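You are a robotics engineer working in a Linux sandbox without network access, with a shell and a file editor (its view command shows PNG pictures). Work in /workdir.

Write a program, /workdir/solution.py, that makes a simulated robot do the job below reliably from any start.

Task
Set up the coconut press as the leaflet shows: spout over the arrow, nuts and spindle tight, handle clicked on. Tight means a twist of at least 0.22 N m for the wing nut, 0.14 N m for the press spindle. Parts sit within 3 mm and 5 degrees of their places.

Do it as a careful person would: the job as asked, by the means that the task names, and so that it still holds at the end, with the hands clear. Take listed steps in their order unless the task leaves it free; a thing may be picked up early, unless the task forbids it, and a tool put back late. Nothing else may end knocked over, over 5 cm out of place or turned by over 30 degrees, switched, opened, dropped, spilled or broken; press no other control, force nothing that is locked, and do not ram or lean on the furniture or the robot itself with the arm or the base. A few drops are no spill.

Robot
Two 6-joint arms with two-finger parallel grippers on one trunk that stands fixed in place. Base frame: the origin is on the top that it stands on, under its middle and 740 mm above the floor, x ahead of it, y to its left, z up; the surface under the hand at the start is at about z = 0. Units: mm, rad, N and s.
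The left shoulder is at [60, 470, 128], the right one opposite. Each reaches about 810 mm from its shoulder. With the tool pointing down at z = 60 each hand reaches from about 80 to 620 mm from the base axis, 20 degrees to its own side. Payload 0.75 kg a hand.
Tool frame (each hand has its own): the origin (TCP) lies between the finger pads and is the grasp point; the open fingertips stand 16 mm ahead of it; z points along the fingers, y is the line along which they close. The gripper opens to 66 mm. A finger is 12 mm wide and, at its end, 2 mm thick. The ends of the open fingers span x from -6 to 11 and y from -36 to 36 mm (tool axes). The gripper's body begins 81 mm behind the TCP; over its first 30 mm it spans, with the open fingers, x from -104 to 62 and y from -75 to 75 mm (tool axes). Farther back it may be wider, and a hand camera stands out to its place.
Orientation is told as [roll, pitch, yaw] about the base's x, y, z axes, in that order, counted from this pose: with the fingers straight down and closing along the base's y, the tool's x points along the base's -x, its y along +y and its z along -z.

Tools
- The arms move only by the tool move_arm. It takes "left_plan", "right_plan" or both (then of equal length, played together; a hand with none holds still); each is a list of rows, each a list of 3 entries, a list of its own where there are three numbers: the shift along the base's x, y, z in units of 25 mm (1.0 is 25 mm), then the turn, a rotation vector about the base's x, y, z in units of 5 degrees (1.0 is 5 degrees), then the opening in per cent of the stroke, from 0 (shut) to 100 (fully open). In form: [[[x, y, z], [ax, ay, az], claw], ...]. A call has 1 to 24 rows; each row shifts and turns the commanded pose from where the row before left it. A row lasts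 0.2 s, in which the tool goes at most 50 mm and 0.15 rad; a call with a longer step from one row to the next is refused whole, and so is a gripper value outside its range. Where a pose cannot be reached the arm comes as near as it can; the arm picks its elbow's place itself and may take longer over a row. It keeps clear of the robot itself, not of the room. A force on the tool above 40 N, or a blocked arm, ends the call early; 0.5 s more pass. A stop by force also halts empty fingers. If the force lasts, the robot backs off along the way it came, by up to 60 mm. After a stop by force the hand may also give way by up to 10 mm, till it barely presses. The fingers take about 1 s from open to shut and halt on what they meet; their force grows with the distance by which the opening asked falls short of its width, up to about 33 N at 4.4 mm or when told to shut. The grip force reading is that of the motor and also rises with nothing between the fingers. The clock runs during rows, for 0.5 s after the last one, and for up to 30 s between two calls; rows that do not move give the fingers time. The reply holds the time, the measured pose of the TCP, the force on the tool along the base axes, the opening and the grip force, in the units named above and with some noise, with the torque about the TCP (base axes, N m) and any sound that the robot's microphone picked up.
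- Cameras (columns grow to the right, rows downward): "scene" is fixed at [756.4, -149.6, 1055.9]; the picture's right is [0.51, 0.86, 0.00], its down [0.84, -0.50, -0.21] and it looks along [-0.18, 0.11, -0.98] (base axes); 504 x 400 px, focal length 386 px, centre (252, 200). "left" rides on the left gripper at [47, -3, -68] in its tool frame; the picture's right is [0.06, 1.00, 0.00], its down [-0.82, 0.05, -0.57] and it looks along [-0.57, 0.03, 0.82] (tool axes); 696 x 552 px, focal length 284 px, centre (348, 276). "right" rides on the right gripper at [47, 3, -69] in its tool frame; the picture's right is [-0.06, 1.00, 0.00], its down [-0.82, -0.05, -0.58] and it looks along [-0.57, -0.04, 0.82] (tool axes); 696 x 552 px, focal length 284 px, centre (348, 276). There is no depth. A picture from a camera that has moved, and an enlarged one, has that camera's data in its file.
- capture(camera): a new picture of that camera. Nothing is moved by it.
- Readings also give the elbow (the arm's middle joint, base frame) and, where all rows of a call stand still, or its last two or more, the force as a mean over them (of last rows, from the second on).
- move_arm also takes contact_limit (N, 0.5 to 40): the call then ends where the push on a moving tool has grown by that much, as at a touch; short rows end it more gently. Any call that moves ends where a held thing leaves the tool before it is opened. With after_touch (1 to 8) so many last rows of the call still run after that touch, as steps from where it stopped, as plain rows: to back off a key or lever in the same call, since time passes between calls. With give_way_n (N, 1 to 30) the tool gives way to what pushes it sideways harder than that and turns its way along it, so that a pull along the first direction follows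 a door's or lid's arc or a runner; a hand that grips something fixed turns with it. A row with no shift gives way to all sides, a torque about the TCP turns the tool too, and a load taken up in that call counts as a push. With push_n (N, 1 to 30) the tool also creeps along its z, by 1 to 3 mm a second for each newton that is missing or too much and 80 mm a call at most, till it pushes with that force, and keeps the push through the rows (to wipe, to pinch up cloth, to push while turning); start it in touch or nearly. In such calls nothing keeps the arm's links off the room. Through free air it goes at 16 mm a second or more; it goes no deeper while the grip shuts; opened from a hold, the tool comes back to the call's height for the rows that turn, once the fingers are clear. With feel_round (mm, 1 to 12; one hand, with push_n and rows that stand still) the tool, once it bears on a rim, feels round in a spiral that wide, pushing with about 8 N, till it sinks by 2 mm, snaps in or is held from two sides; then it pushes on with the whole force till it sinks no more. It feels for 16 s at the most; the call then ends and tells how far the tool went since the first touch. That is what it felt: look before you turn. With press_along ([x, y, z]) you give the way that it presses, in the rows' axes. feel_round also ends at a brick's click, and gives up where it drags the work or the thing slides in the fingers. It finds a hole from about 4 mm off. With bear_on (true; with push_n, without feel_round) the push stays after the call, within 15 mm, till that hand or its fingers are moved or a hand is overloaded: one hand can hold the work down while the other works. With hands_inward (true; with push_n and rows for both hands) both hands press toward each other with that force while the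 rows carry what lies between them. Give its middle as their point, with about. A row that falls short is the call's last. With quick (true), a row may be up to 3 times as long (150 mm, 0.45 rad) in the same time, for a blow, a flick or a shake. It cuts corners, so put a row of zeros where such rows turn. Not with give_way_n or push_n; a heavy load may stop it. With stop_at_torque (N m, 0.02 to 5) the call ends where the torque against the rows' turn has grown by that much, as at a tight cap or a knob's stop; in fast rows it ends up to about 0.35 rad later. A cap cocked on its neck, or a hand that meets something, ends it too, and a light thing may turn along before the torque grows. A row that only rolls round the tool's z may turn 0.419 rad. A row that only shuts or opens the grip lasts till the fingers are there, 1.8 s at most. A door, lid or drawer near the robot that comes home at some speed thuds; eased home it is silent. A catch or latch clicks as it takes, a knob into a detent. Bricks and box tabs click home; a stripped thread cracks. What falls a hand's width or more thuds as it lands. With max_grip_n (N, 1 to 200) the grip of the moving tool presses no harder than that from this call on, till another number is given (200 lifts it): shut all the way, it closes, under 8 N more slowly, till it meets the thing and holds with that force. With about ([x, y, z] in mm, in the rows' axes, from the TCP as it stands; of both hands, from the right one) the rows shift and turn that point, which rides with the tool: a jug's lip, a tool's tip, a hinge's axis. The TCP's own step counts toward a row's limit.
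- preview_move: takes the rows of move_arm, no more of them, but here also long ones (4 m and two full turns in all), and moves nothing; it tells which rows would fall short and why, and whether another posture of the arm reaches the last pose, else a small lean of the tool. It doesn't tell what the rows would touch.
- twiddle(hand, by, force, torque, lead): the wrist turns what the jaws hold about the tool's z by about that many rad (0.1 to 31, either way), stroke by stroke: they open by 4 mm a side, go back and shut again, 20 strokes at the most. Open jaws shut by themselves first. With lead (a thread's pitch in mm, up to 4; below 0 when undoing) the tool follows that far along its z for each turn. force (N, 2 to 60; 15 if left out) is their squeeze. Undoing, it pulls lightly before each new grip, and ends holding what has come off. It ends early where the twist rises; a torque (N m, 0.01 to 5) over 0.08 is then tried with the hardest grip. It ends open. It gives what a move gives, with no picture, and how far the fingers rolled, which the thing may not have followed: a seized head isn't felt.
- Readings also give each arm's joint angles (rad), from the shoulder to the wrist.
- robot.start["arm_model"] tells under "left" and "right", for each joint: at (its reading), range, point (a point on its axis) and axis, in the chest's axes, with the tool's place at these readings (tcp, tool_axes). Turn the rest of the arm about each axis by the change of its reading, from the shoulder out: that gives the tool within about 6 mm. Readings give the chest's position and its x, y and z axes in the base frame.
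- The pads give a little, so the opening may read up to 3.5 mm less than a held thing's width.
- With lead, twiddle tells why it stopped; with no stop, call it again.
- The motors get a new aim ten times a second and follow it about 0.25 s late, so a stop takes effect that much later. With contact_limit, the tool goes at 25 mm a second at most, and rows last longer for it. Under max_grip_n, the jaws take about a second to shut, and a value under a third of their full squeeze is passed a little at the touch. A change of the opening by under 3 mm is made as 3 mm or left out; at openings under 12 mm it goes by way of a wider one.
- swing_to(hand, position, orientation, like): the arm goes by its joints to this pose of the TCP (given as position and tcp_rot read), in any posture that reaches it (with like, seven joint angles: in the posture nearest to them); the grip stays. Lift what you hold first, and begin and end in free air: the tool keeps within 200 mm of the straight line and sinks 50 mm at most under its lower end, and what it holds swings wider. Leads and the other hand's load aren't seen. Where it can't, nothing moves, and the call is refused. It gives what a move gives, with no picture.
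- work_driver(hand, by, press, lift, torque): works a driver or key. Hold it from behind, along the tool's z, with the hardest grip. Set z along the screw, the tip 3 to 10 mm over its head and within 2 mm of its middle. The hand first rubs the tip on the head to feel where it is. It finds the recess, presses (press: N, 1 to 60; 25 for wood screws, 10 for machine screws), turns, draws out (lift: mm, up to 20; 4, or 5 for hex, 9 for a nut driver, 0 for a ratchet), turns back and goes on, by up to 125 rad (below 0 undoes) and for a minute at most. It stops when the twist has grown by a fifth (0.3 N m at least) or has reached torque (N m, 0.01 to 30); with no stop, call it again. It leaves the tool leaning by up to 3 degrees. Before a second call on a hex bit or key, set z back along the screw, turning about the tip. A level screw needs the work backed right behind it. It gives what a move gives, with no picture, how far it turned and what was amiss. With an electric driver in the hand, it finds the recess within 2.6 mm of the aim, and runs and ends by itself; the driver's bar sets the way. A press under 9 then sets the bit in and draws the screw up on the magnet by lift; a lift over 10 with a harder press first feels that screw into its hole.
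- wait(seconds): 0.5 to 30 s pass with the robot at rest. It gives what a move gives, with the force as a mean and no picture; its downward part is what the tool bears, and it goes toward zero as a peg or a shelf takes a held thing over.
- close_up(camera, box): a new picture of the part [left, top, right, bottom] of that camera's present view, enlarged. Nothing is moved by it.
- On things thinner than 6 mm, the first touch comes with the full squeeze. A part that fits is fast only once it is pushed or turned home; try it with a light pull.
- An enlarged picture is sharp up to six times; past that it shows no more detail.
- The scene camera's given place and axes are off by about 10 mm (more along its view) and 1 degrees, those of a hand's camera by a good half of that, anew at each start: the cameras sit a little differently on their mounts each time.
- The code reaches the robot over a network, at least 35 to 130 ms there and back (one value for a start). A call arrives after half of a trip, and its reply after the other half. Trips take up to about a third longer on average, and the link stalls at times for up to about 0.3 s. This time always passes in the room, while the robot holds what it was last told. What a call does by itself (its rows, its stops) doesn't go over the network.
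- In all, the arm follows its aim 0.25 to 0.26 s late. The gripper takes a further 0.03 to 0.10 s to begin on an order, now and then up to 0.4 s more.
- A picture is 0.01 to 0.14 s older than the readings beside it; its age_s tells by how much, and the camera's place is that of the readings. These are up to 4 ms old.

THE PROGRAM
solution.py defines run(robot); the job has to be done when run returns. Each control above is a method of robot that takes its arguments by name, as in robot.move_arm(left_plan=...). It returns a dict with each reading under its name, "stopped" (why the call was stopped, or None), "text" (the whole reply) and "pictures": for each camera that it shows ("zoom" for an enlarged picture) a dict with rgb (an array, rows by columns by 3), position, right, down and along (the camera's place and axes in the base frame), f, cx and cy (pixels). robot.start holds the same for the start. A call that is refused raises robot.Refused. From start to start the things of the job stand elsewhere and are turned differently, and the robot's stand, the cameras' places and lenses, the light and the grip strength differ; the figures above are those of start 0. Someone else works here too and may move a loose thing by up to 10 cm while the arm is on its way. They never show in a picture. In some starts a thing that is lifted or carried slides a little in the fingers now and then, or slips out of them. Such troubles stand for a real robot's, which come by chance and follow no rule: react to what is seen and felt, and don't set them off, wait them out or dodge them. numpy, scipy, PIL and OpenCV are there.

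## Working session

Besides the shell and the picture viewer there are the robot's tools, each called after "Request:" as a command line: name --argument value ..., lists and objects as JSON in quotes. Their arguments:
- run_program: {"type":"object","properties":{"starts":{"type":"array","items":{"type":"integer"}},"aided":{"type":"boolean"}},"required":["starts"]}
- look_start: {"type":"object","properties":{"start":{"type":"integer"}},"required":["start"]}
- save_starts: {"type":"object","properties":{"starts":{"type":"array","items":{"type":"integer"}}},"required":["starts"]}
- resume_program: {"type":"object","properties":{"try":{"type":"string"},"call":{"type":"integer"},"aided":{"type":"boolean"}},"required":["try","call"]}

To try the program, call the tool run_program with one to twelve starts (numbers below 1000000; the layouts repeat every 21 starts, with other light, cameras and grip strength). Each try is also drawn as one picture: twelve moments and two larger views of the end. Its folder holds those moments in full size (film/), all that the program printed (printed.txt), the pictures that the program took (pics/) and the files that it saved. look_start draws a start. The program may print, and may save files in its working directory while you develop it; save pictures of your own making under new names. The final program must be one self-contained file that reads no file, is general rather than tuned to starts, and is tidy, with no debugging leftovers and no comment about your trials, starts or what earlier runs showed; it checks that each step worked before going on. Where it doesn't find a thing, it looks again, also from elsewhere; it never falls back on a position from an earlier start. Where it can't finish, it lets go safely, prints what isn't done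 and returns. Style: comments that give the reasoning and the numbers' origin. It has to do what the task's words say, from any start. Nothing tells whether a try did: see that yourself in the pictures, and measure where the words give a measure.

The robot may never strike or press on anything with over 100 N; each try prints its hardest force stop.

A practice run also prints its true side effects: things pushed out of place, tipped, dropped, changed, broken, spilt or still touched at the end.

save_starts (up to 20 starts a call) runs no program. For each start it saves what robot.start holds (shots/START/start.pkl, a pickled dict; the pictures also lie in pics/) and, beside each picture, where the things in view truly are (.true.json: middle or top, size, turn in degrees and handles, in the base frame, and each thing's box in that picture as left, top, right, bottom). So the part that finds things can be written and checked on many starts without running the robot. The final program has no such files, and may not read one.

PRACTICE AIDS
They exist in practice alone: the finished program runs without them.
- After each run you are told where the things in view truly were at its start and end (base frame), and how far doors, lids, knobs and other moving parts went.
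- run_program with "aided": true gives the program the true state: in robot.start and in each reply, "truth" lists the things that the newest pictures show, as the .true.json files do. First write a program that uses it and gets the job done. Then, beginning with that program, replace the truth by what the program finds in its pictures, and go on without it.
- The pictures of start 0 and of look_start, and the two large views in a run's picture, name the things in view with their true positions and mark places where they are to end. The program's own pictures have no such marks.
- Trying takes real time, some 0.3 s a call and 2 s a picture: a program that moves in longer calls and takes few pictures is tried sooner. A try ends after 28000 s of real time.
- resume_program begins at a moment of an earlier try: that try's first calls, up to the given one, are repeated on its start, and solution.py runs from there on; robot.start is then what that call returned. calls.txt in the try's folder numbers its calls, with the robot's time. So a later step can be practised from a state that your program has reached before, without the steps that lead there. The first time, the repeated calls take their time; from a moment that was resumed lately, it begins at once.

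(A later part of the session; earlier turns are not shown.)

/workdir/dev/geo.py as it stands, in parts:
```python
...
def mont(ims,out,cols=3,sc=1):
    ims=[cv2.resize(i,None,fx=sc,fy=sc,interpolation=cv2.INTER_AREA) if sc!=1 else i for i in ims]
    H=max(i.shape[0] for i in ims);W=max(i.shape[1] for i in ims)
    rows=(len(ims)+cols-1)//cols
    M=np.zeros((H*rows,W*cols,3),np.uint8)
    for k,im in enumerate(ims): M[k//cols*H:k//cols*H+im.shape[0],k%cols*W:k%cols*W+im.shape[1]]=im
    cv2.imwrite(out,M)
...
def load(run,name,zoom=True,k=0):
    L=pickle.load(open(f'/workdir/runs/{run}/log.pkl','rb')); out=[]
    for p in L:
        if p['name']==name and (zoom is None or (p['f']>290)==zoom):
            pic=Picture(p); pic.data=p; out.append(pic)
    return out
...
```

```bash
cd /workdir && cat tab.py mont.py && python tab.py | head -150; python -c "
import pickle
s=pickle.load(open('shots/0/start.pkl','rb'))
import pprint
pprint.pprint(s['arm_model']); print(s.keys()); print(s['text'])"
```

```text
import json,pickle,numpy as np,cv2,sys
from collections import defaultdict
D=defaultdict(list)
for s in range(20):
    t=json.load(open(f'shots/{s}/pics/000_scene.true.json'))['things']
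    for x in t: D[x['name']].append((s,x))
for n,l in D.items():
    print(n)
    for s,x in l: print('  ',s,x['centre'],x['size'],x['yaw'],x['tilt'],x['foot_top_z'], {k:v for k,v in x.items() if k not in('name','centre','size','yaw','tilt','foot_top_z','box')})
ims=[]
for s in range(20):
    st=pickle.load(open(f'shots/{s}/start.pkl','rb'))
    p=st['pictures']['scene']; print(s,p['position'],p['along'],p['f'],p['rgb'].shape, st['pictures']['left']['f'],st['pictures']['right']['f'],st['left_position'],st['right_position'],st['chest position'])
    im=p['rgb'][:,:,::-1].copy(); cv2.putText(im,str(s),(5,20),0,0.7,(0,255,255),2); ims.append(im)
import os; os.makedirs('tmp',exist_ok=True)
for k in range(2):
    a=ims[k*12:(k+1)*12]
    while len(a)<12:a.append(a[0]*0)
    cv2.imwrite(f'tmp/m{k}.png',np.vstack([np.hstack(a[i*4:i*4+4]) for i in range(3)]))
import sys,cv2,numpy as np
# usage: mont.py out cols scale files...
out,cols,sc=sys.argv[1],int(sys.argv[2]),float(sys.argv[3])
ims=[]
for f in sys.argv[4:]:
    im=cv2.imread(f); im=cv2.resize(im,None,fx=sc,fy=sc,interpolation=cv2.INTER_CUBIC if sc>1 else cv2.INTER_AREA)
    cv2.putText(im,f.split('/')[-1][:-4],(3,14),0,0.45,(0,255,255),1); ims.append(im)
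H=max(i.shape[0] for i in ims);W=max(i.shape[1] for i in ims)
rows=(len(ims)+cols-1)//cols
M=np.zeros((H*rows,W*cols,3),np.uint8)
for k,im in enumerate(ims): M[k//cols*H:k//cols*H+im.shape[0],k%cols*W:k%cols*W+im.shape[1]]=im
cv2.imwrite(out,M)
coconut press base
   0 [500.0, 50.0, 80.0] [200.0, 140.0, 160.0] 90.0 0 [0.0, 160.0] {}
   1 [530.0, 59.0, 80.0] [200.0, 140.0, 160.0] 88.0 0 [0.0, 160.0] {}
   2 [511.0, 13.0, 80.0] [200.0, 140.0, 160.0] 89.0 0 [0.0, 160.0] {}
   3 [524.0, -23.0, 80.0] [200.0, 140.0, 160.0] 100.0 0 [0.0, 160.0] {}
   4 [534.0, 71.0, 80.0] [200.0, 140.0, 160.0] 87.0 0 [0.0, 160.0] {}
   5 [536.0, 78.0, 80.0] [200.0, 140.0, 160.0] 95.0 0 [0.0, 160.0] {}
   6 [509.0, 63.0, 80.0] [200.0, 140.0, 160.0] 87.0 0 [0.0, 160.0] {}
   7 [535.0, 72.0, 80.0] [200.0, 140.0, 160.0] 89.0 0 [0.0, 160.0] {}
   8 [500.0, 50.0, 80.0] [200.0, 140.0, 160.0] 90.0 0 [0.0, 160.0] {}
   9 [506.0, 76.0, 80.0] [200.0, 140.0, 160.0] 88.0 0 [0.0, 160.0] {}
   10 [524.0, 72.0, 80.0] [200.0, 140.0, 160.0] 104.0 0 [0.0, 160.0] {}
   11 [505.0, 75.0, 80.0] [200.0, 140.0, 160.0] 92.0 0 [0.0, 160.0] {}
   12 [527.0, 70.0, 80.0] [200.0, 140.0, 160.0] 97.0 0 [0.0, 160.0] {}
   13 [511.0, 76.0, 80.0] [200.0, 140.0, 160.0] 93.0 0 [0.0, 160.0] {}
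   14 [519.0, 77.0, 80.0] [200.0, 140.0, 160.0] 87.0 0 [0.0, 160.0] {}
   15 [512.0, 75.0, 80.0] [200.0, 140.0, 160.0] 96.0 0 [0.0, 160.0] {}
   16 [519.0, 87.0, 80.0] [200.0, 140.0, 160.0] 90.0 0 [0.0, 160.0] {}
   17 [513.0, 69.0, 80.0] [200.0, 140.0, 160.0] 95.0 0 [0.0, 160.0] {}
   18 [509.0, 55.0, 80.0] [200.0, 140.0, 160.0] 85.0 0 [0.0, 160.0] {}
   19 [515.0, 67.0, 80.0] [200.0, 140.0, 160.0] 96.0 0 [0.0, 160.0] {}
drip pan
   0 [614.0, -185.0, 23.0] [104.0, 133.0, 26.0] 90.0 0 [10.0, 36.0] {}
   1 [599.0, -180.0, 23.0] [104.0, 133.0, 26.0] 90.0 0 [10.0, 36.0] {}
   2 [574.0, -207.0, 23.0] [104.0, 133.0, 26.0] -103.0 0 [10.0, 36.0] {}
   3 [593.0, -272.0, 23.0] [104.0, 133.0, 26.0] -27.0 0 [10.0, 36.0] {}
   4 [618.0, -213.0, 23.0] [104.0, 133.0, 26.0] 85.0 0 [10.0, 36.0] {}
   5 [633.0, -144.0, 23.0] [104.0, 133.0, 26.0] -174.0 0 [10.0, 36.0] {}
   6 [613.0, -209.0, 23.0] [104.0, 133.0, 26.0] 16.0 0 [10.0, 36.0] {}
   7 [628.0, -186.0, 23.0] [104.0, 133.0, 26.0] 34.0 0 [10.0, 36.0] {}
   8 [649.0, -197.0, 23.0] [104.0, 133.0, 26.0] 74.0 0 [10.0, 36.0] {}
   9 [653.0, -348.0, 23.0] [104.0, 133.0, 26.0] 16.0 0 [10.0, 36.0] {}
   10 [613.0, -196.0, 23.0] [104.0, 133.0, 26.0] -92.0 0 [10.0, 36.0] {}
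   11 [591.0, -173.0, 23.0] [104.0, 133.0, 26.0] -99.0 0 [10.0, 36.0] {}
   12 [573.0, -202.0, 23.0] [104.0, 133.0, 26.0] 175.0 0 [10.0, 36.0] {}
   13 [635.0, -149.0, 23.0] [104.0, 133.0, 26.0] -87.0 0 [10.0, 36.0] {}
   14 [604.0, -168.0, 23.0] [104.0, 133.0, 26.0] 100.0 0 [10.0, 36.0] {}
   15 [624.0, -151.0, 23.0] [104.0, 133.0, 26.0] -112.0 0 [10.0, 36.0] {}
   16 [657.0, -183.0, 23.0] [104.0, 133.0, 26.0] 36.0 0 [10.0, 36.0] {}
   17 [662.0, -174.0, 23.0] [104.0, 133.0, 26.0] 104.0 0 [10.0, 36.0] {}
   18 [549.0, -157.0, 23.0] [104.0, 133.0, 26.0] -18.0 0 [10.0, 36.0] {}
   19 [637.0, -161.0, 23.0] [104.0, 133.0, 26.0] -153.0 0 [10.0, 36.0] {}
pierced basket
   0 [363.0, -310.0, 40.0] [72.0, 72.0, 70.0] 53.0 9 [-2.0, 83.0] {}
   1 [399.0, -335.0, 45.0] [72.0, 72.0, 70.0] -38.0 0 [10.0, 80.0] {}
   2 [416.0, -317.0, 45.0] [72.0, 72.0, 70.0] 13.0 0 [10.0, 80.0] {}
   3 [394.0, -362.0, 45.0] [72.0, 72.0, 70.0] 81.0 0 [10.0, 80.0] {}
   4 [443.0, -345.0, 45.0] [72.0, 72.0, 70.0] 11.0 0 [10.0, 80.0] {}
   5 [407.0, -336.0, 45.0] [72.0, 72.0, 70.0] -143.0 0 [10.0, 80.0] {}
   6 [399.0, -360.0, 42.0] [72.0, 72.0, 70.0] -67.0 14 [-3.0, 88.0] {}
   7 [479.0, -275.0, 45.0] [72.0, 72.0, 70.0] -79.0 0 [10.0, 80.0] {}
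   8 [417.0, -351.0, 45.0] [72.0, 72.0, 70.0] 168.0 0 [10.0, 80.0] {}
   9 [518.0, -332.0, 45.0] [72.0, 72.0, 70.0] -175.0 0 [10.0, 80.0] {}
   10 [363.0, -362.0, 40.0] [72.0, 72.0, 70.0] -90.0 9 [-2.0, 83.0] {}
   11 [409.0, -368.0, 43.0] [72.0, 72.0, 70.0] -63.0 15 [-4.0, 90.0] {}
   12 [480.0, -328.0, 45.0] [72.0, 72.0, 70.0] 89.0 0 [10.0, 80.0] {}
   13 [367.0, -299.0, 41.0] [72.0, 72.0, 70.0] 63.0 10 [-2.0, 84.0] {}
   14 [405.0, -316.0, 45.0] [72.0, 72.0, 70.0] -85.0 0 [10.0, 80.0] {}
   15 [407.0, -312.0, 45.0] [72.0, 72.0, 70.0] 96.0 0 [10.0, 80.0] {}
   16 [418.0, -281.0, 45.0] [72.0, 72.0, 70.0] -60.0 0 [10.0, 80.0] {}
   17 [420.0, -343.0, 45.0] [72.0, 72.0, 70.0] 87.0 0 [10.0, 80.0] {}
   18 [469.0, -301.0, 45.0] [72.0, 72.0, 70.0] -16.0 0 [10.0, 80.0] {}
   19 [382.0, -298.0, 45.0] [72.0, 72.0, 70.0] -133.0 0 [10.0, 80.0] {}
grated coconut bundle
   0 [635.0, -81.0, 28.0] [58.0, 58.0, 55.0] 158.0 0 [0.0, 55.0] {}
   1 [646.0, -292.0, 38.0] [58.0, 58.0, 55.0] 78.0 0 [10.0, 65.0] {}
   2 [552.0, -352.0, 38.0] [58.0, 58.0, 55.0] 175.0 0 [10.0, 65.0] {}
   3 [412.0, -460.0, 38.0] [58.0, 58.0, 55.0] 73.0 0 [10.0, 65.0] {}
   4 [464.0, -194.0, 38.0] [58.0, 58.0, 55.0] 85.0 0 [10.0, 65.0] {}
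   5 [445.0, -175.0, 38.0] [58.0, 58.0, 55.0] 90.0 0 [10.0, 65.0] {}
   6 [445.0, -175.0, 38.0] [58.0, 58.0, 55.0] 90.0 0 [10.0, 65.0] {}
   7 [454.0, -183.0, 38.0] [58.0, 58.0, 55.0] 90.0 0 [10.0, 65.0] {}
   8 [633.0, -21.0, 28.0] [58.0, 58.0, 55.0] 126.0 0 [0.0, 55.0] {}
   9 [563.0, -150.0, 38.0] [58.0, 58.0, 55.0] 39.0 0 [10.0, 65.0] {}
   10 [498.0, -329.0, 38.0] [58.0, 58.0, 55.0] -78.0 0 [10.0, 65.0] {}
   11 [640.0, 36.0, 28.0] [58.0, 58.0, 55.0] 32.0 0 [0.0, 55.0] {}
   12 [384.0, -326.0, 28.0] [58.0, 58.0, 55.0] 16.0 0 [0.0, 55.0] {}
   13 [462.0, -194.0, 38.0] [58.0, 58.0, 55.0] 88.0 0 [10.0, 65.0] {}
   14 [499.0, -329.0, 38.0] [58.0, 58.0, 55.0] -122.0 0 [10.0, 65.0] {}
   15 [466.0, -178.0, 38.0] [58.0, 58.0, 55.0] 87.0 0 [10.0, 65.0] {}
   16 [461.0, -188.0, 38.0] [58.0, 58.0, 55.0] 87.0 0 [10.0, 65.0] {}
   17 [510.0, -338.0, 38.0] [58.0, 58.0, 55.0] -42.0 0 [10.0, 65.0] {}
   18 [347.0, -306.0, 28.0] [58.0, 58.0, 55.0] -167.0 0 [0.0, 55.0] {}
   19 [517.0, -184.0, 38.0] [58.0, 58.0, 55.0] -88.0 0 [10.0, 65.0] {}
pressing plate
   0 [571.0, -330.0, 28.0] [64.0, 64.0, 36.0] -142.0 0 [10.0, 46.0] {}
   1 [527.0, -306.0, 28.0] [64.0, 64.0, 36.0] 15.0 0 [10.0, 46.0] {}
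   2 [639.0, -368.0, 28.0] [64.0, 64.0, 36.0] -70.0 0 [10.0, 46.0] {}
   3 [546.0, -423.0, 28.0] [64.0, 64.0, 36.0] 4.0 0 [10.0, 46.0] {}
   4 [562.0, -313.0, 28.0] [64.0, 64.0, 36.0] -23.0 0 [10.0, 46.0] {}
   5 [554.0, -341.0, 28.0] [64.0, 64.0, 36.0] -13.0 0 [10.0, 46.0] {}
   6 [612.0, -352.0, 28.0] [64.0, 64.0, 36.0] 146.0 0 [10.0, 46.0] {}
   7 [588.0, -340.0, 28.0] [64.0, 64.0, 36.0] 140.0 0 [10.0, 46.0] {}
   8 [579.0, -349.0, 28.0] [64.0, 64.0, 36.0] -84.0 0 [10.0, 46.0] {}
   9 [368.0, -304.0, 24.0] [64.0, 64.0, 36.0] -102.0 14 [-2.0, 51.0] {}
   10 [622.0, -323.0, 28.0] [64.0, 64.0, 36.0] 4.0 0 [10.0, 46.0] {}
   11 [597.0, -340.0, 28.0] [64.0, 64.0, 36.0] -153.0 0 [10.0, 46.0] {}
   12 [573.0, -356.0, 28.0] [64.0, 64.0, 36.0] 102.0 0 [10.0, 46.0] {}
   13 [569.0, -347.0, 28.0] [64.0, 64.0, 36.0] -14.0 0 [10.0, 46.0] {}
   14 [631.0, -348.0, 28.0] [64.0, 64.0, 36.0] -93.0 0 [10.0, 46.0] {}
   15 [608.0, -352.0, 28.0] [64.0, 64.0, 36.0] -33.0 0 [10.0, 46.0] {}
   16 [567.0, -336.0, 28.0] [64.0, 64.0, 36.0] -113.0 0 [10.0, 46.0] {}
   17 [619.0, -348.0, 28.0] [64.0, 64.0, 36.0] 43.0 0 [10.0, 46.0] {}
   18 [562.0, -339.0, 28.0] [64.0, 64.0, 36.0] 96.0 0 [10.0, 46.0] {}
   19 [593.0, -318.0, 28.0] [64.0, 64.0, 36.0] -104.0 0 [10.0, 46.0] {}
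cross beam
   0 [639.0, 299.0, 41.0] [176.0, 30.0, 24.0] 84.0 0 [29.0, 53.0] {}
   1 [656.0, 329.0, 41.0] [176.0, 30.0, 24.0] 92.0 0 [29.0, 53.0] {}
   2 [630.0, 260.0, 41.0] [176.0, 30.0, 24.0] 87.0 0 [29.0, 53.0] {}
   3 [647.0, 223.0, 41.0] [176.0, 30.0, 24.0] 92.0 0 [29.0, 53.0] {}
   4 [659.0, 327.0, 41.0] [176.0, 30.0, 24.0] 88.0 0 [29.0, 53.0] {}
   5 [653.0, 341.0, 41.0] [176.0, 30.0, 24.0] 97.0 0 [29.0, 53.0] {}
   6 [659.0, 319.0, 41.0] [176.0, 30.0, 24.0] 90.0 0 [29.0, 53.0] {}
   7 [636.0, 310.0, 41.0] [176.0, 30.0, 24.0] 89.0 0 [29.0, 53.0] {}
   8 [641.0, 335.0, 41.0] [176.0, 30.0, 24.0] 99.0 0 [29.0, 53.0] {}
   9 [646.0, 321.0, 41.0] [176.0, 30.0, 24.0] 93.0 0 [29.0, 53.0] {}
   10 [654.0, 337.0, 41.0] [176.0, 30.0, 24.0] 92.0 0 [29.0, 53.0] {}
   11 [640.0, 310.0, 41.0] [176.0, 30.0, 24.0] 88.0 0 [29.0, 53.0] {}
   12 [653.0, 313.0, 41.0] [176.0, 30.0, 24.0] 85.0 0 [29.0, 53.0] {}
   13 [659.0, 330.0, 41.0] [176.0, 30.0, 24.0] 88.0 0 [29.0, 53.0] {}
   14 [628.0, 312.0, 41.0] [176.0, 30.0, 24.0] 88.0 0 [29.0, 53.0] {}
   15 [644.0, 323.0, 41.0] [176.0, 30.0, 24.0] 93.0 0 [29.0, 53.0] {}
   16 [652.0, 322.0, 41.0] [176.0, 30.0, 24.0] 91.0 0 [29.0, 53.0] {}
   17 [657.0, 334.0, 41.0] [176.0, 30.0, 24.0] 91.0 0 [29.0, 53.0] {}
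   18 [642.0, 287.0, 41.0] [176.0, 30.0, 24.0] 89.0 0 [29.0, 53.0] {}
   19 [654.0, 304.0, 41.0] [176.0, 30.0, 24.0] 88.0 0 [29.0, 53.0] {}
wing nut
   0 [553.0, 243.0, 40.0] [38.0, 18.0, 22.0] 84.0 0 [29.0, 51.0] {}
   0 [561.0, 318.0, 40.0] [38.0, 18.0, 22.0] 84.0 0 [29.0, 51.0] {}
   1 [578.0, 262.0, 40.0] [38.0, 18.0, 22.0] 92.0 0 [29.0, 51.0] {}
   1 [576.0, 336.0, 40.0] [38.0, 18.0, 22.0] 92.0 0 [29.0, 51.0] {}
   2 [548.0, 199.0, 40.0] [38.0, 18.0, 22.0] 87.0 0 [29.0, 51.0] {}
   2 [551.0, 274.0, 40.0] [38.0, 18.0, 22.0] 87.0 0 [29.0, 51.0] {}
   3 [570.0, 155.0, 40.0] [38.0, 18.0, 22.0] 92.0 0 [29.0, 51.0] {}
   3 [567.0, 230.0, 40.0] [38.0, 18.0, 22.0] 92.0 0 [29.0, 51.0] {}
   4 [576.0, 265.0, 40.0] [38.0, 18.0, 22.0] 88.0 0 [29.0, 51.0] {}
   4 [579.0, 340.0, 40.0] [38.0, 18.0, 22.0] 88.0 0 [29.0, 51.0] {}
   5 [581.0, 267.0, 40.0] [38.0, 18.0, 22.0] 97.0 0 [29.0, 51.0] {}
   5 [573.0, 342.0, 40.0] [38.0, 18.0, 22.0] 97.0 0 [29.0, 51.0] {}
   6 [579.0, 254.0, 40.0] [38.0, 18.0, 22.0] 90.0 0 [29.0, 51.0] {}
   6 [579.0, 329.0, 40.0] [38.0, 18.0, 22.0] 90.0 0 [29.0, 51.0] {}
   7 [555.0, 247.0, 40.0] [38.0, 18.0, 22.0] 89.0 0 [29.0, 51.0] {}
   7 [557.0, 322.0, 40.0] [38.0, 18.0, 22.0] 89.0 0 [29.0, 51.0] {}
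   8 [572.0, 259.0, 40.0] [38.0, 18.0, 22.0] 99.0 0 [29.0, 51.0] {}
   8 [560.0, 333.0, 40.0] [38.0, 18.0, 22.0] 99.0 0 [29.0, 51.0] {}
   9 [570.0, 251.0, 40.0] [38.0, 18.0, 22.0] 93.0 0 [29.0, 51.0] {}
   9 [566.0, 326.0, 40.0] [38.0, 18.0, 22.0] 93.0 0 [29.0, 51.0] {}
   10 [577.0, 270.0, 40.0] [38.0, 18.0, 22.0] 92.0 0 [29.0, 51.0] {}
   10 [574.0, 344.0, 40.0] [38.0, 18.0, 22.0] 92.0 0 [29.0, 51.0] {}
   11 [558.0, 248.0, 40.0] [38.0, 18.0, 22.0] 88.0 0 [29.0, 51.0] {}
{'left': {'at': [0.71122, 0.14102, 0.0, 1.42279, 0.00052, 1.60169, 0.70633],
          'axis': [[0.0, 0.0, -1.0],
                   [0.6527, 0.7576, 0.0],
                   [0.0, 0.0, 0.0],
                   [0.6527, 0.7576, 0.0],
                   [-0.7576, 0.6527, -0.0069],
                   [0.6527, 0.7576, -0.0005],
                   [0.0185, -0.0153, 0.9997]],
          'point': [[60.0, 470.0, -48.0],
                    [60.0, 470.0, 0.0],
                    [60.0, 470.0, 0.0],
                    [136.6, 404.0, 288.7],
                    [288.1, 273.5, 290.1],
                    [363.9, 208.2, 290.8],
                    [362.0, 209.8, 186.1]],
          'range': [[-3.05433, 3.05433],
                    [-1.81514, 1.22173],
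                    [0.0, 0.0],
                    [0.03491, 3.10669],
                    [-3.05433, 3.05433],
                    [-1.8326, 2.19911],
                    [-3.05433, 3.05433]],
          'slides': [False, False, False, False, False, False, False],
          'tcp': [360.3, 211.3, 91.1],
          'tool_axes': [[-0.9998, 0.0039, 0.0178],
                        [0.0041, 0.9999, 0.0153],
                        [-0.0177, 0.0153, -0.9997]]},
 'right': {'at': [0.89867, 0.23353, 0.0, 1.29451, 0.00017, 1.6366, 0.88959],
           'axis': [[0.0, 0.0, 1.0],
                    [-0.7826, 0.6226, 0.0],
                    [0.0, 0.0, 0.0],
                    [-0.7826, 0.6226, 0.0],
                    [0.622, 0.7818, 0.0427],
                    [-0.7826, 0.6226, 0.0002],
                    [-0.0144, -0.0179, -0.9997]],
           'point': [[60.0, -470.0, -48.0],
                     [60.0, -470.0, 0.0],
                     [60.0, -470.0, 0.0],
                     [139.3, -370.3, 278.1],
                     [263.7, -214.0, 286.7],
                     [325.9, -135.8, 290.9],
                     [324.4, -137.7, 186.2]],
           'range': [[-3.05433, 3.05433],
                     [-1.81514, 1.22173],
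                     [0.0, 0.0],
                     [0.03491, 3.10669],
                     [-3.05433, 3.05433],
                     [-1.8326, 2.19911],
                     [-3.05433, 3.05433]],
           'slides': [False, False, False, False, False, False, False],
           'tcp': [323.1, -139.4, 91.2],
           'tool_axes': [[-0.9999, -0.0083, 0.0138],
                         [-0.0085, 0.9998, -0.0178],
                         [-0.0136, -0.0179, -0.9997]]}}
dict_keys(['stopped', 'text', 'time', 'left_position', 'left_tcp_rot', 'left_ft_force', 'left_torque', 'left_finger_gap', 'left_finger_force', 'left_joint angles', 'left_elbow', 'right_position', 'right_tcp_rot', 'right_ft_force', 'right_torque', 'right_finger_gap', 'right_finger_force', 'right_joint angles', 'right_elbow', 'chest position', 'chest axes', 'pictures', 'arm_model'])
time: 0.0
left_position: [360.4, 211.1, 219.2]
left_tcp_rot: [0.016, 0.017, -0.004]
left_ft_force: [-0.2, -1.2, 0.8]
left_torque: [0.01, 0.01, -0.01]
left_finger_gap: 65.9
left_finger_force: 0.0
left_joint angles: [0.71, 0.141, 0.0, 1.422, 0.0, 1.602, 0.707]
left_elbow: [137.0, 404.0, 416.9]
right_position: [323.1, -139.5, 219.2]
right_tcp_rot: [-0.018, 0.014, 0.009]
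right_ft_force: [0.4, -0.7, -0.3]
right_torque: [0.0, 0.01, 0.01]
right_finger_gap: 65.9
right_finger_force: 0.1
right_joint angles: [0.899, 0.234, 0.0, 1.295, 0.0, 1.637, 0.89]
right_elbow: [139.0, -370.1, 406.1]
chest position: [0.2, 0.1, 127.9]
chest axes: [[1.0, -0.0004, 0.0], [0.0004, 1.0, 0.0], [0.0, 0.0, 1.0]]
```

View /workdir/start0/pics/000_scene.png

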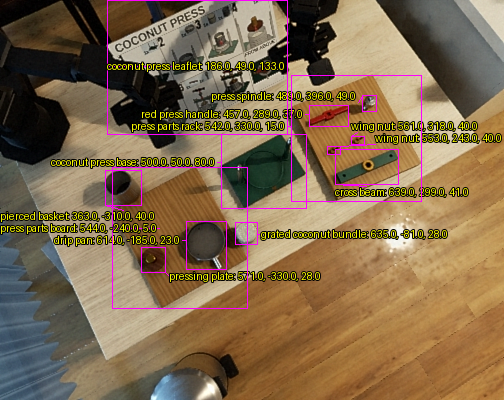

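View /workdir/tmp/m0.png

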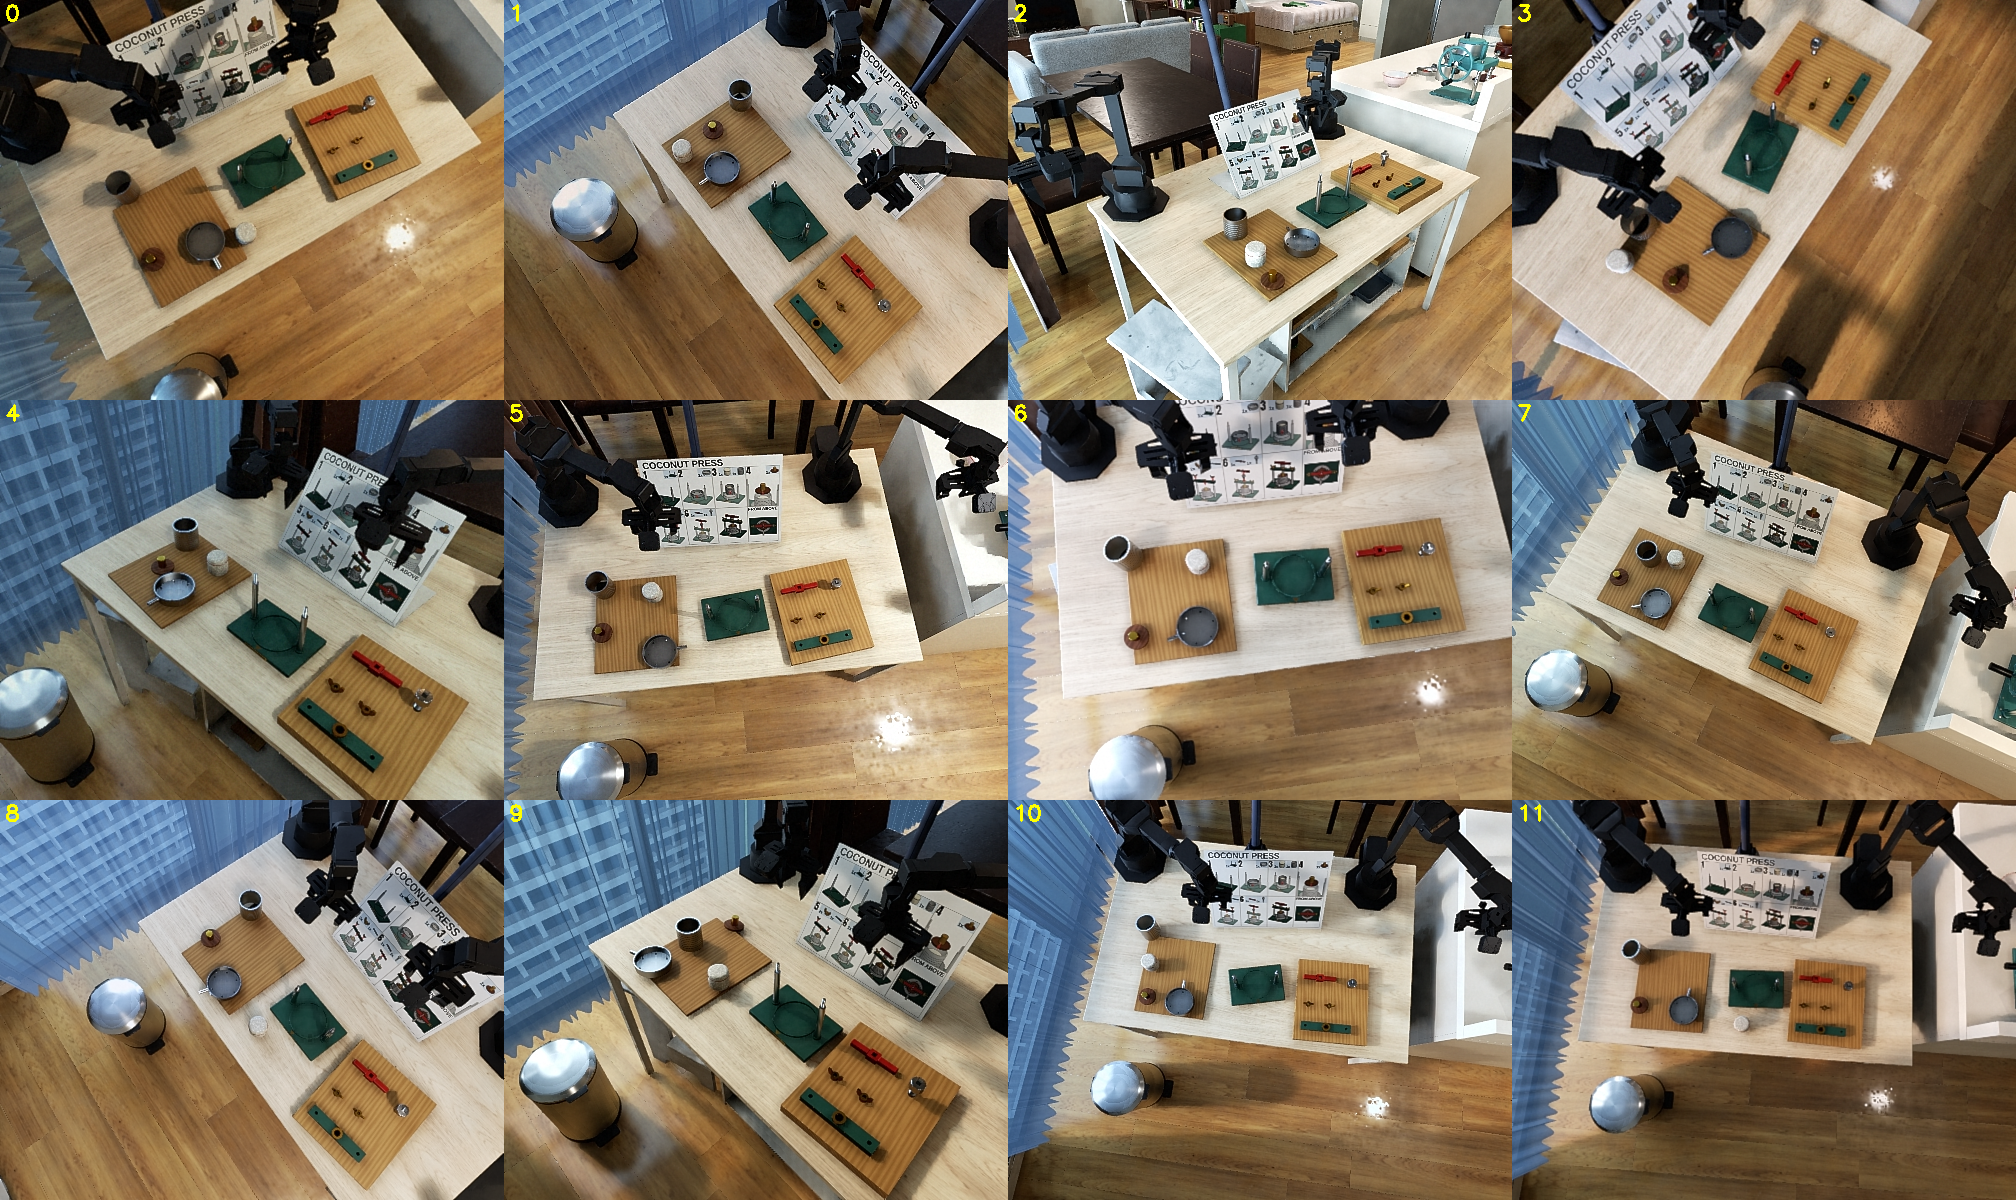

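```bash
cd /workdir/dev && python -c "
from geo import *
for run in ('007_start0','008_start0','010_start2'):
    L=pickle.load(open(f'../runs/{run}/log.pkl','rb'))
    print(run,[(p['name'],p['cam'],int(p['f'])) for p in L])
ims=[p.rgb[:,:,::-1] for r in ('007_start0','008_start0') for p in load(r,'grated coconut bundle')]
print(len(ims))
mont(ims,'../tmp/a.png',3,0.7)
"
```

```text
007_start0 [('red press handle', 'left', 283), ('red press handle', 'left', 738), ('red press handle', 'left', 283), ('red press handle', 'left', 990), ('press spindle', 'left', 283), ('press spindle', 'left', 1036), ('press spindle', 'left', 283), ('press spindle', 'left', 926), ('press spindle', 'left', 283), ('press spindle', 'left', 913), ('wing nut', 'left', 283), ('wing nut', 'left', 1289), ('wing nut', 'left', 283), ('wing nut', 'left', 1232), ('wing nut', 'left', 283), ('wing nut', 'left', 1210), ('cross beam', 'left', 283), ('cross beam', 'left', 513), ('cross beam', 'left', 283), ('cross beam', 'left', 991), ('coconut press base', 'left', 283), ('coconut press base', 'left', 662), ('coconut press base', 'left', 283), ('coconut press base', 'left', 609), ('coconut press base', 'left', 283), ('coconut press base', 'left', 556), ('coconut press base', 'left', 283), ('coconut press base', 'left', 568), ('pierced basket', 'right', 283), ('pierced basket', 'right', 990), ('pierced basket', 'right', 283), ('pierced basket', 'right', 909), ('pressing plate', 'right', 283), ('pressing plate', 'right', 1134), ('pressing plate', 'right', 283), ('pressing plate', 'right', 1084), ('drip pan', 'right', 283), ('drip pan', 'right', 744), ('drip pan', 'right', 283), ('drip pan', 'right', 620), ('drip pan', 'right', 283), ('drip pan', 'right', 654), ('grated coconut bundle', 'right', 283), ('grated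 coconut bundle', 'right', 1281)]
008_start0 [('cross beam', 'left', 453), ('cross beam', 'left', 430), ('cross beam', 'left', 614), ('red press handle', 'left', 652), ('press spindle', 'left', 1203), ('red press handle', 'left', 854), ('coconut press base', 'left', 607), ('basefoot', 'left', 1701), ('basetop', 'left', 1604), ('cal', 'left', 283), ('cal', 'left', 283), ('cal', 'left', 283), ('cal', 'left', 283), ('cal', 'left', 283), ('cal', 'left', 283), ('cal', 'left', 283), ('cal', 'left', 283), ('cal', 'left', 283), ('cal', 'left', 283), ('cal', 'left', 283), ('cal', 'left', 283), ('cal', 'right', 283), ('cal', 'right', 283), ('cal', 'right', 283), ('cal', 'right', 283), ('cal', 'right', 283), ('cal', 'right', 283), ('cal', 'right', 283), ('drip pan', 'right', 899), ('pressing plate', 'right', 1086), ('drip pan', 'right', 616), ('fingers', 'right', 283), ('fingers', 'right', 283), ('fingers', 'right', 283), ('fingers', 'right', 283), ('fingers', 'right', 283)]
010_start2 [('front', 'scene', 1545), ('side', 'scene', 1545), ('side2', 'scene', 1545), ('fingers', 'right', 283), ('fingers', 'right', 567), ('fingers', 'right', 283), ('fingers', 'right', 567), ('fingers', 'right', 283), ('fingers', 'right', 567), ('fingers', 'left', 283), ('fingers', 'left', 567), ('fingers', 'left', 283), ('fingers', 'left', 567), ('fingers', 'left', 283), ('fingers', 'left', 567)]
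1
```

```bash
cd /workdir/dev && python -c "
from geo import *
ims=[p.rgb[:,:,::-1] for p in load('007_start0','grated coconut bundle')]
ims+=[p.rgb[:,:,::-1] for p in load('010_start2','fingers')][:5]
mont(ims,'../tmp/a.png',3,0.9)
ims=[p.rgb[:,:,::-1] for p in load('008_start0','fingers',False)]+[p.rgb[:,:,::-1] for p in load('010_start2','fingers',False)][3:4]
mont(ims,'../tmp/b.png',3,0.9)
"
```

```text
(no output)
```

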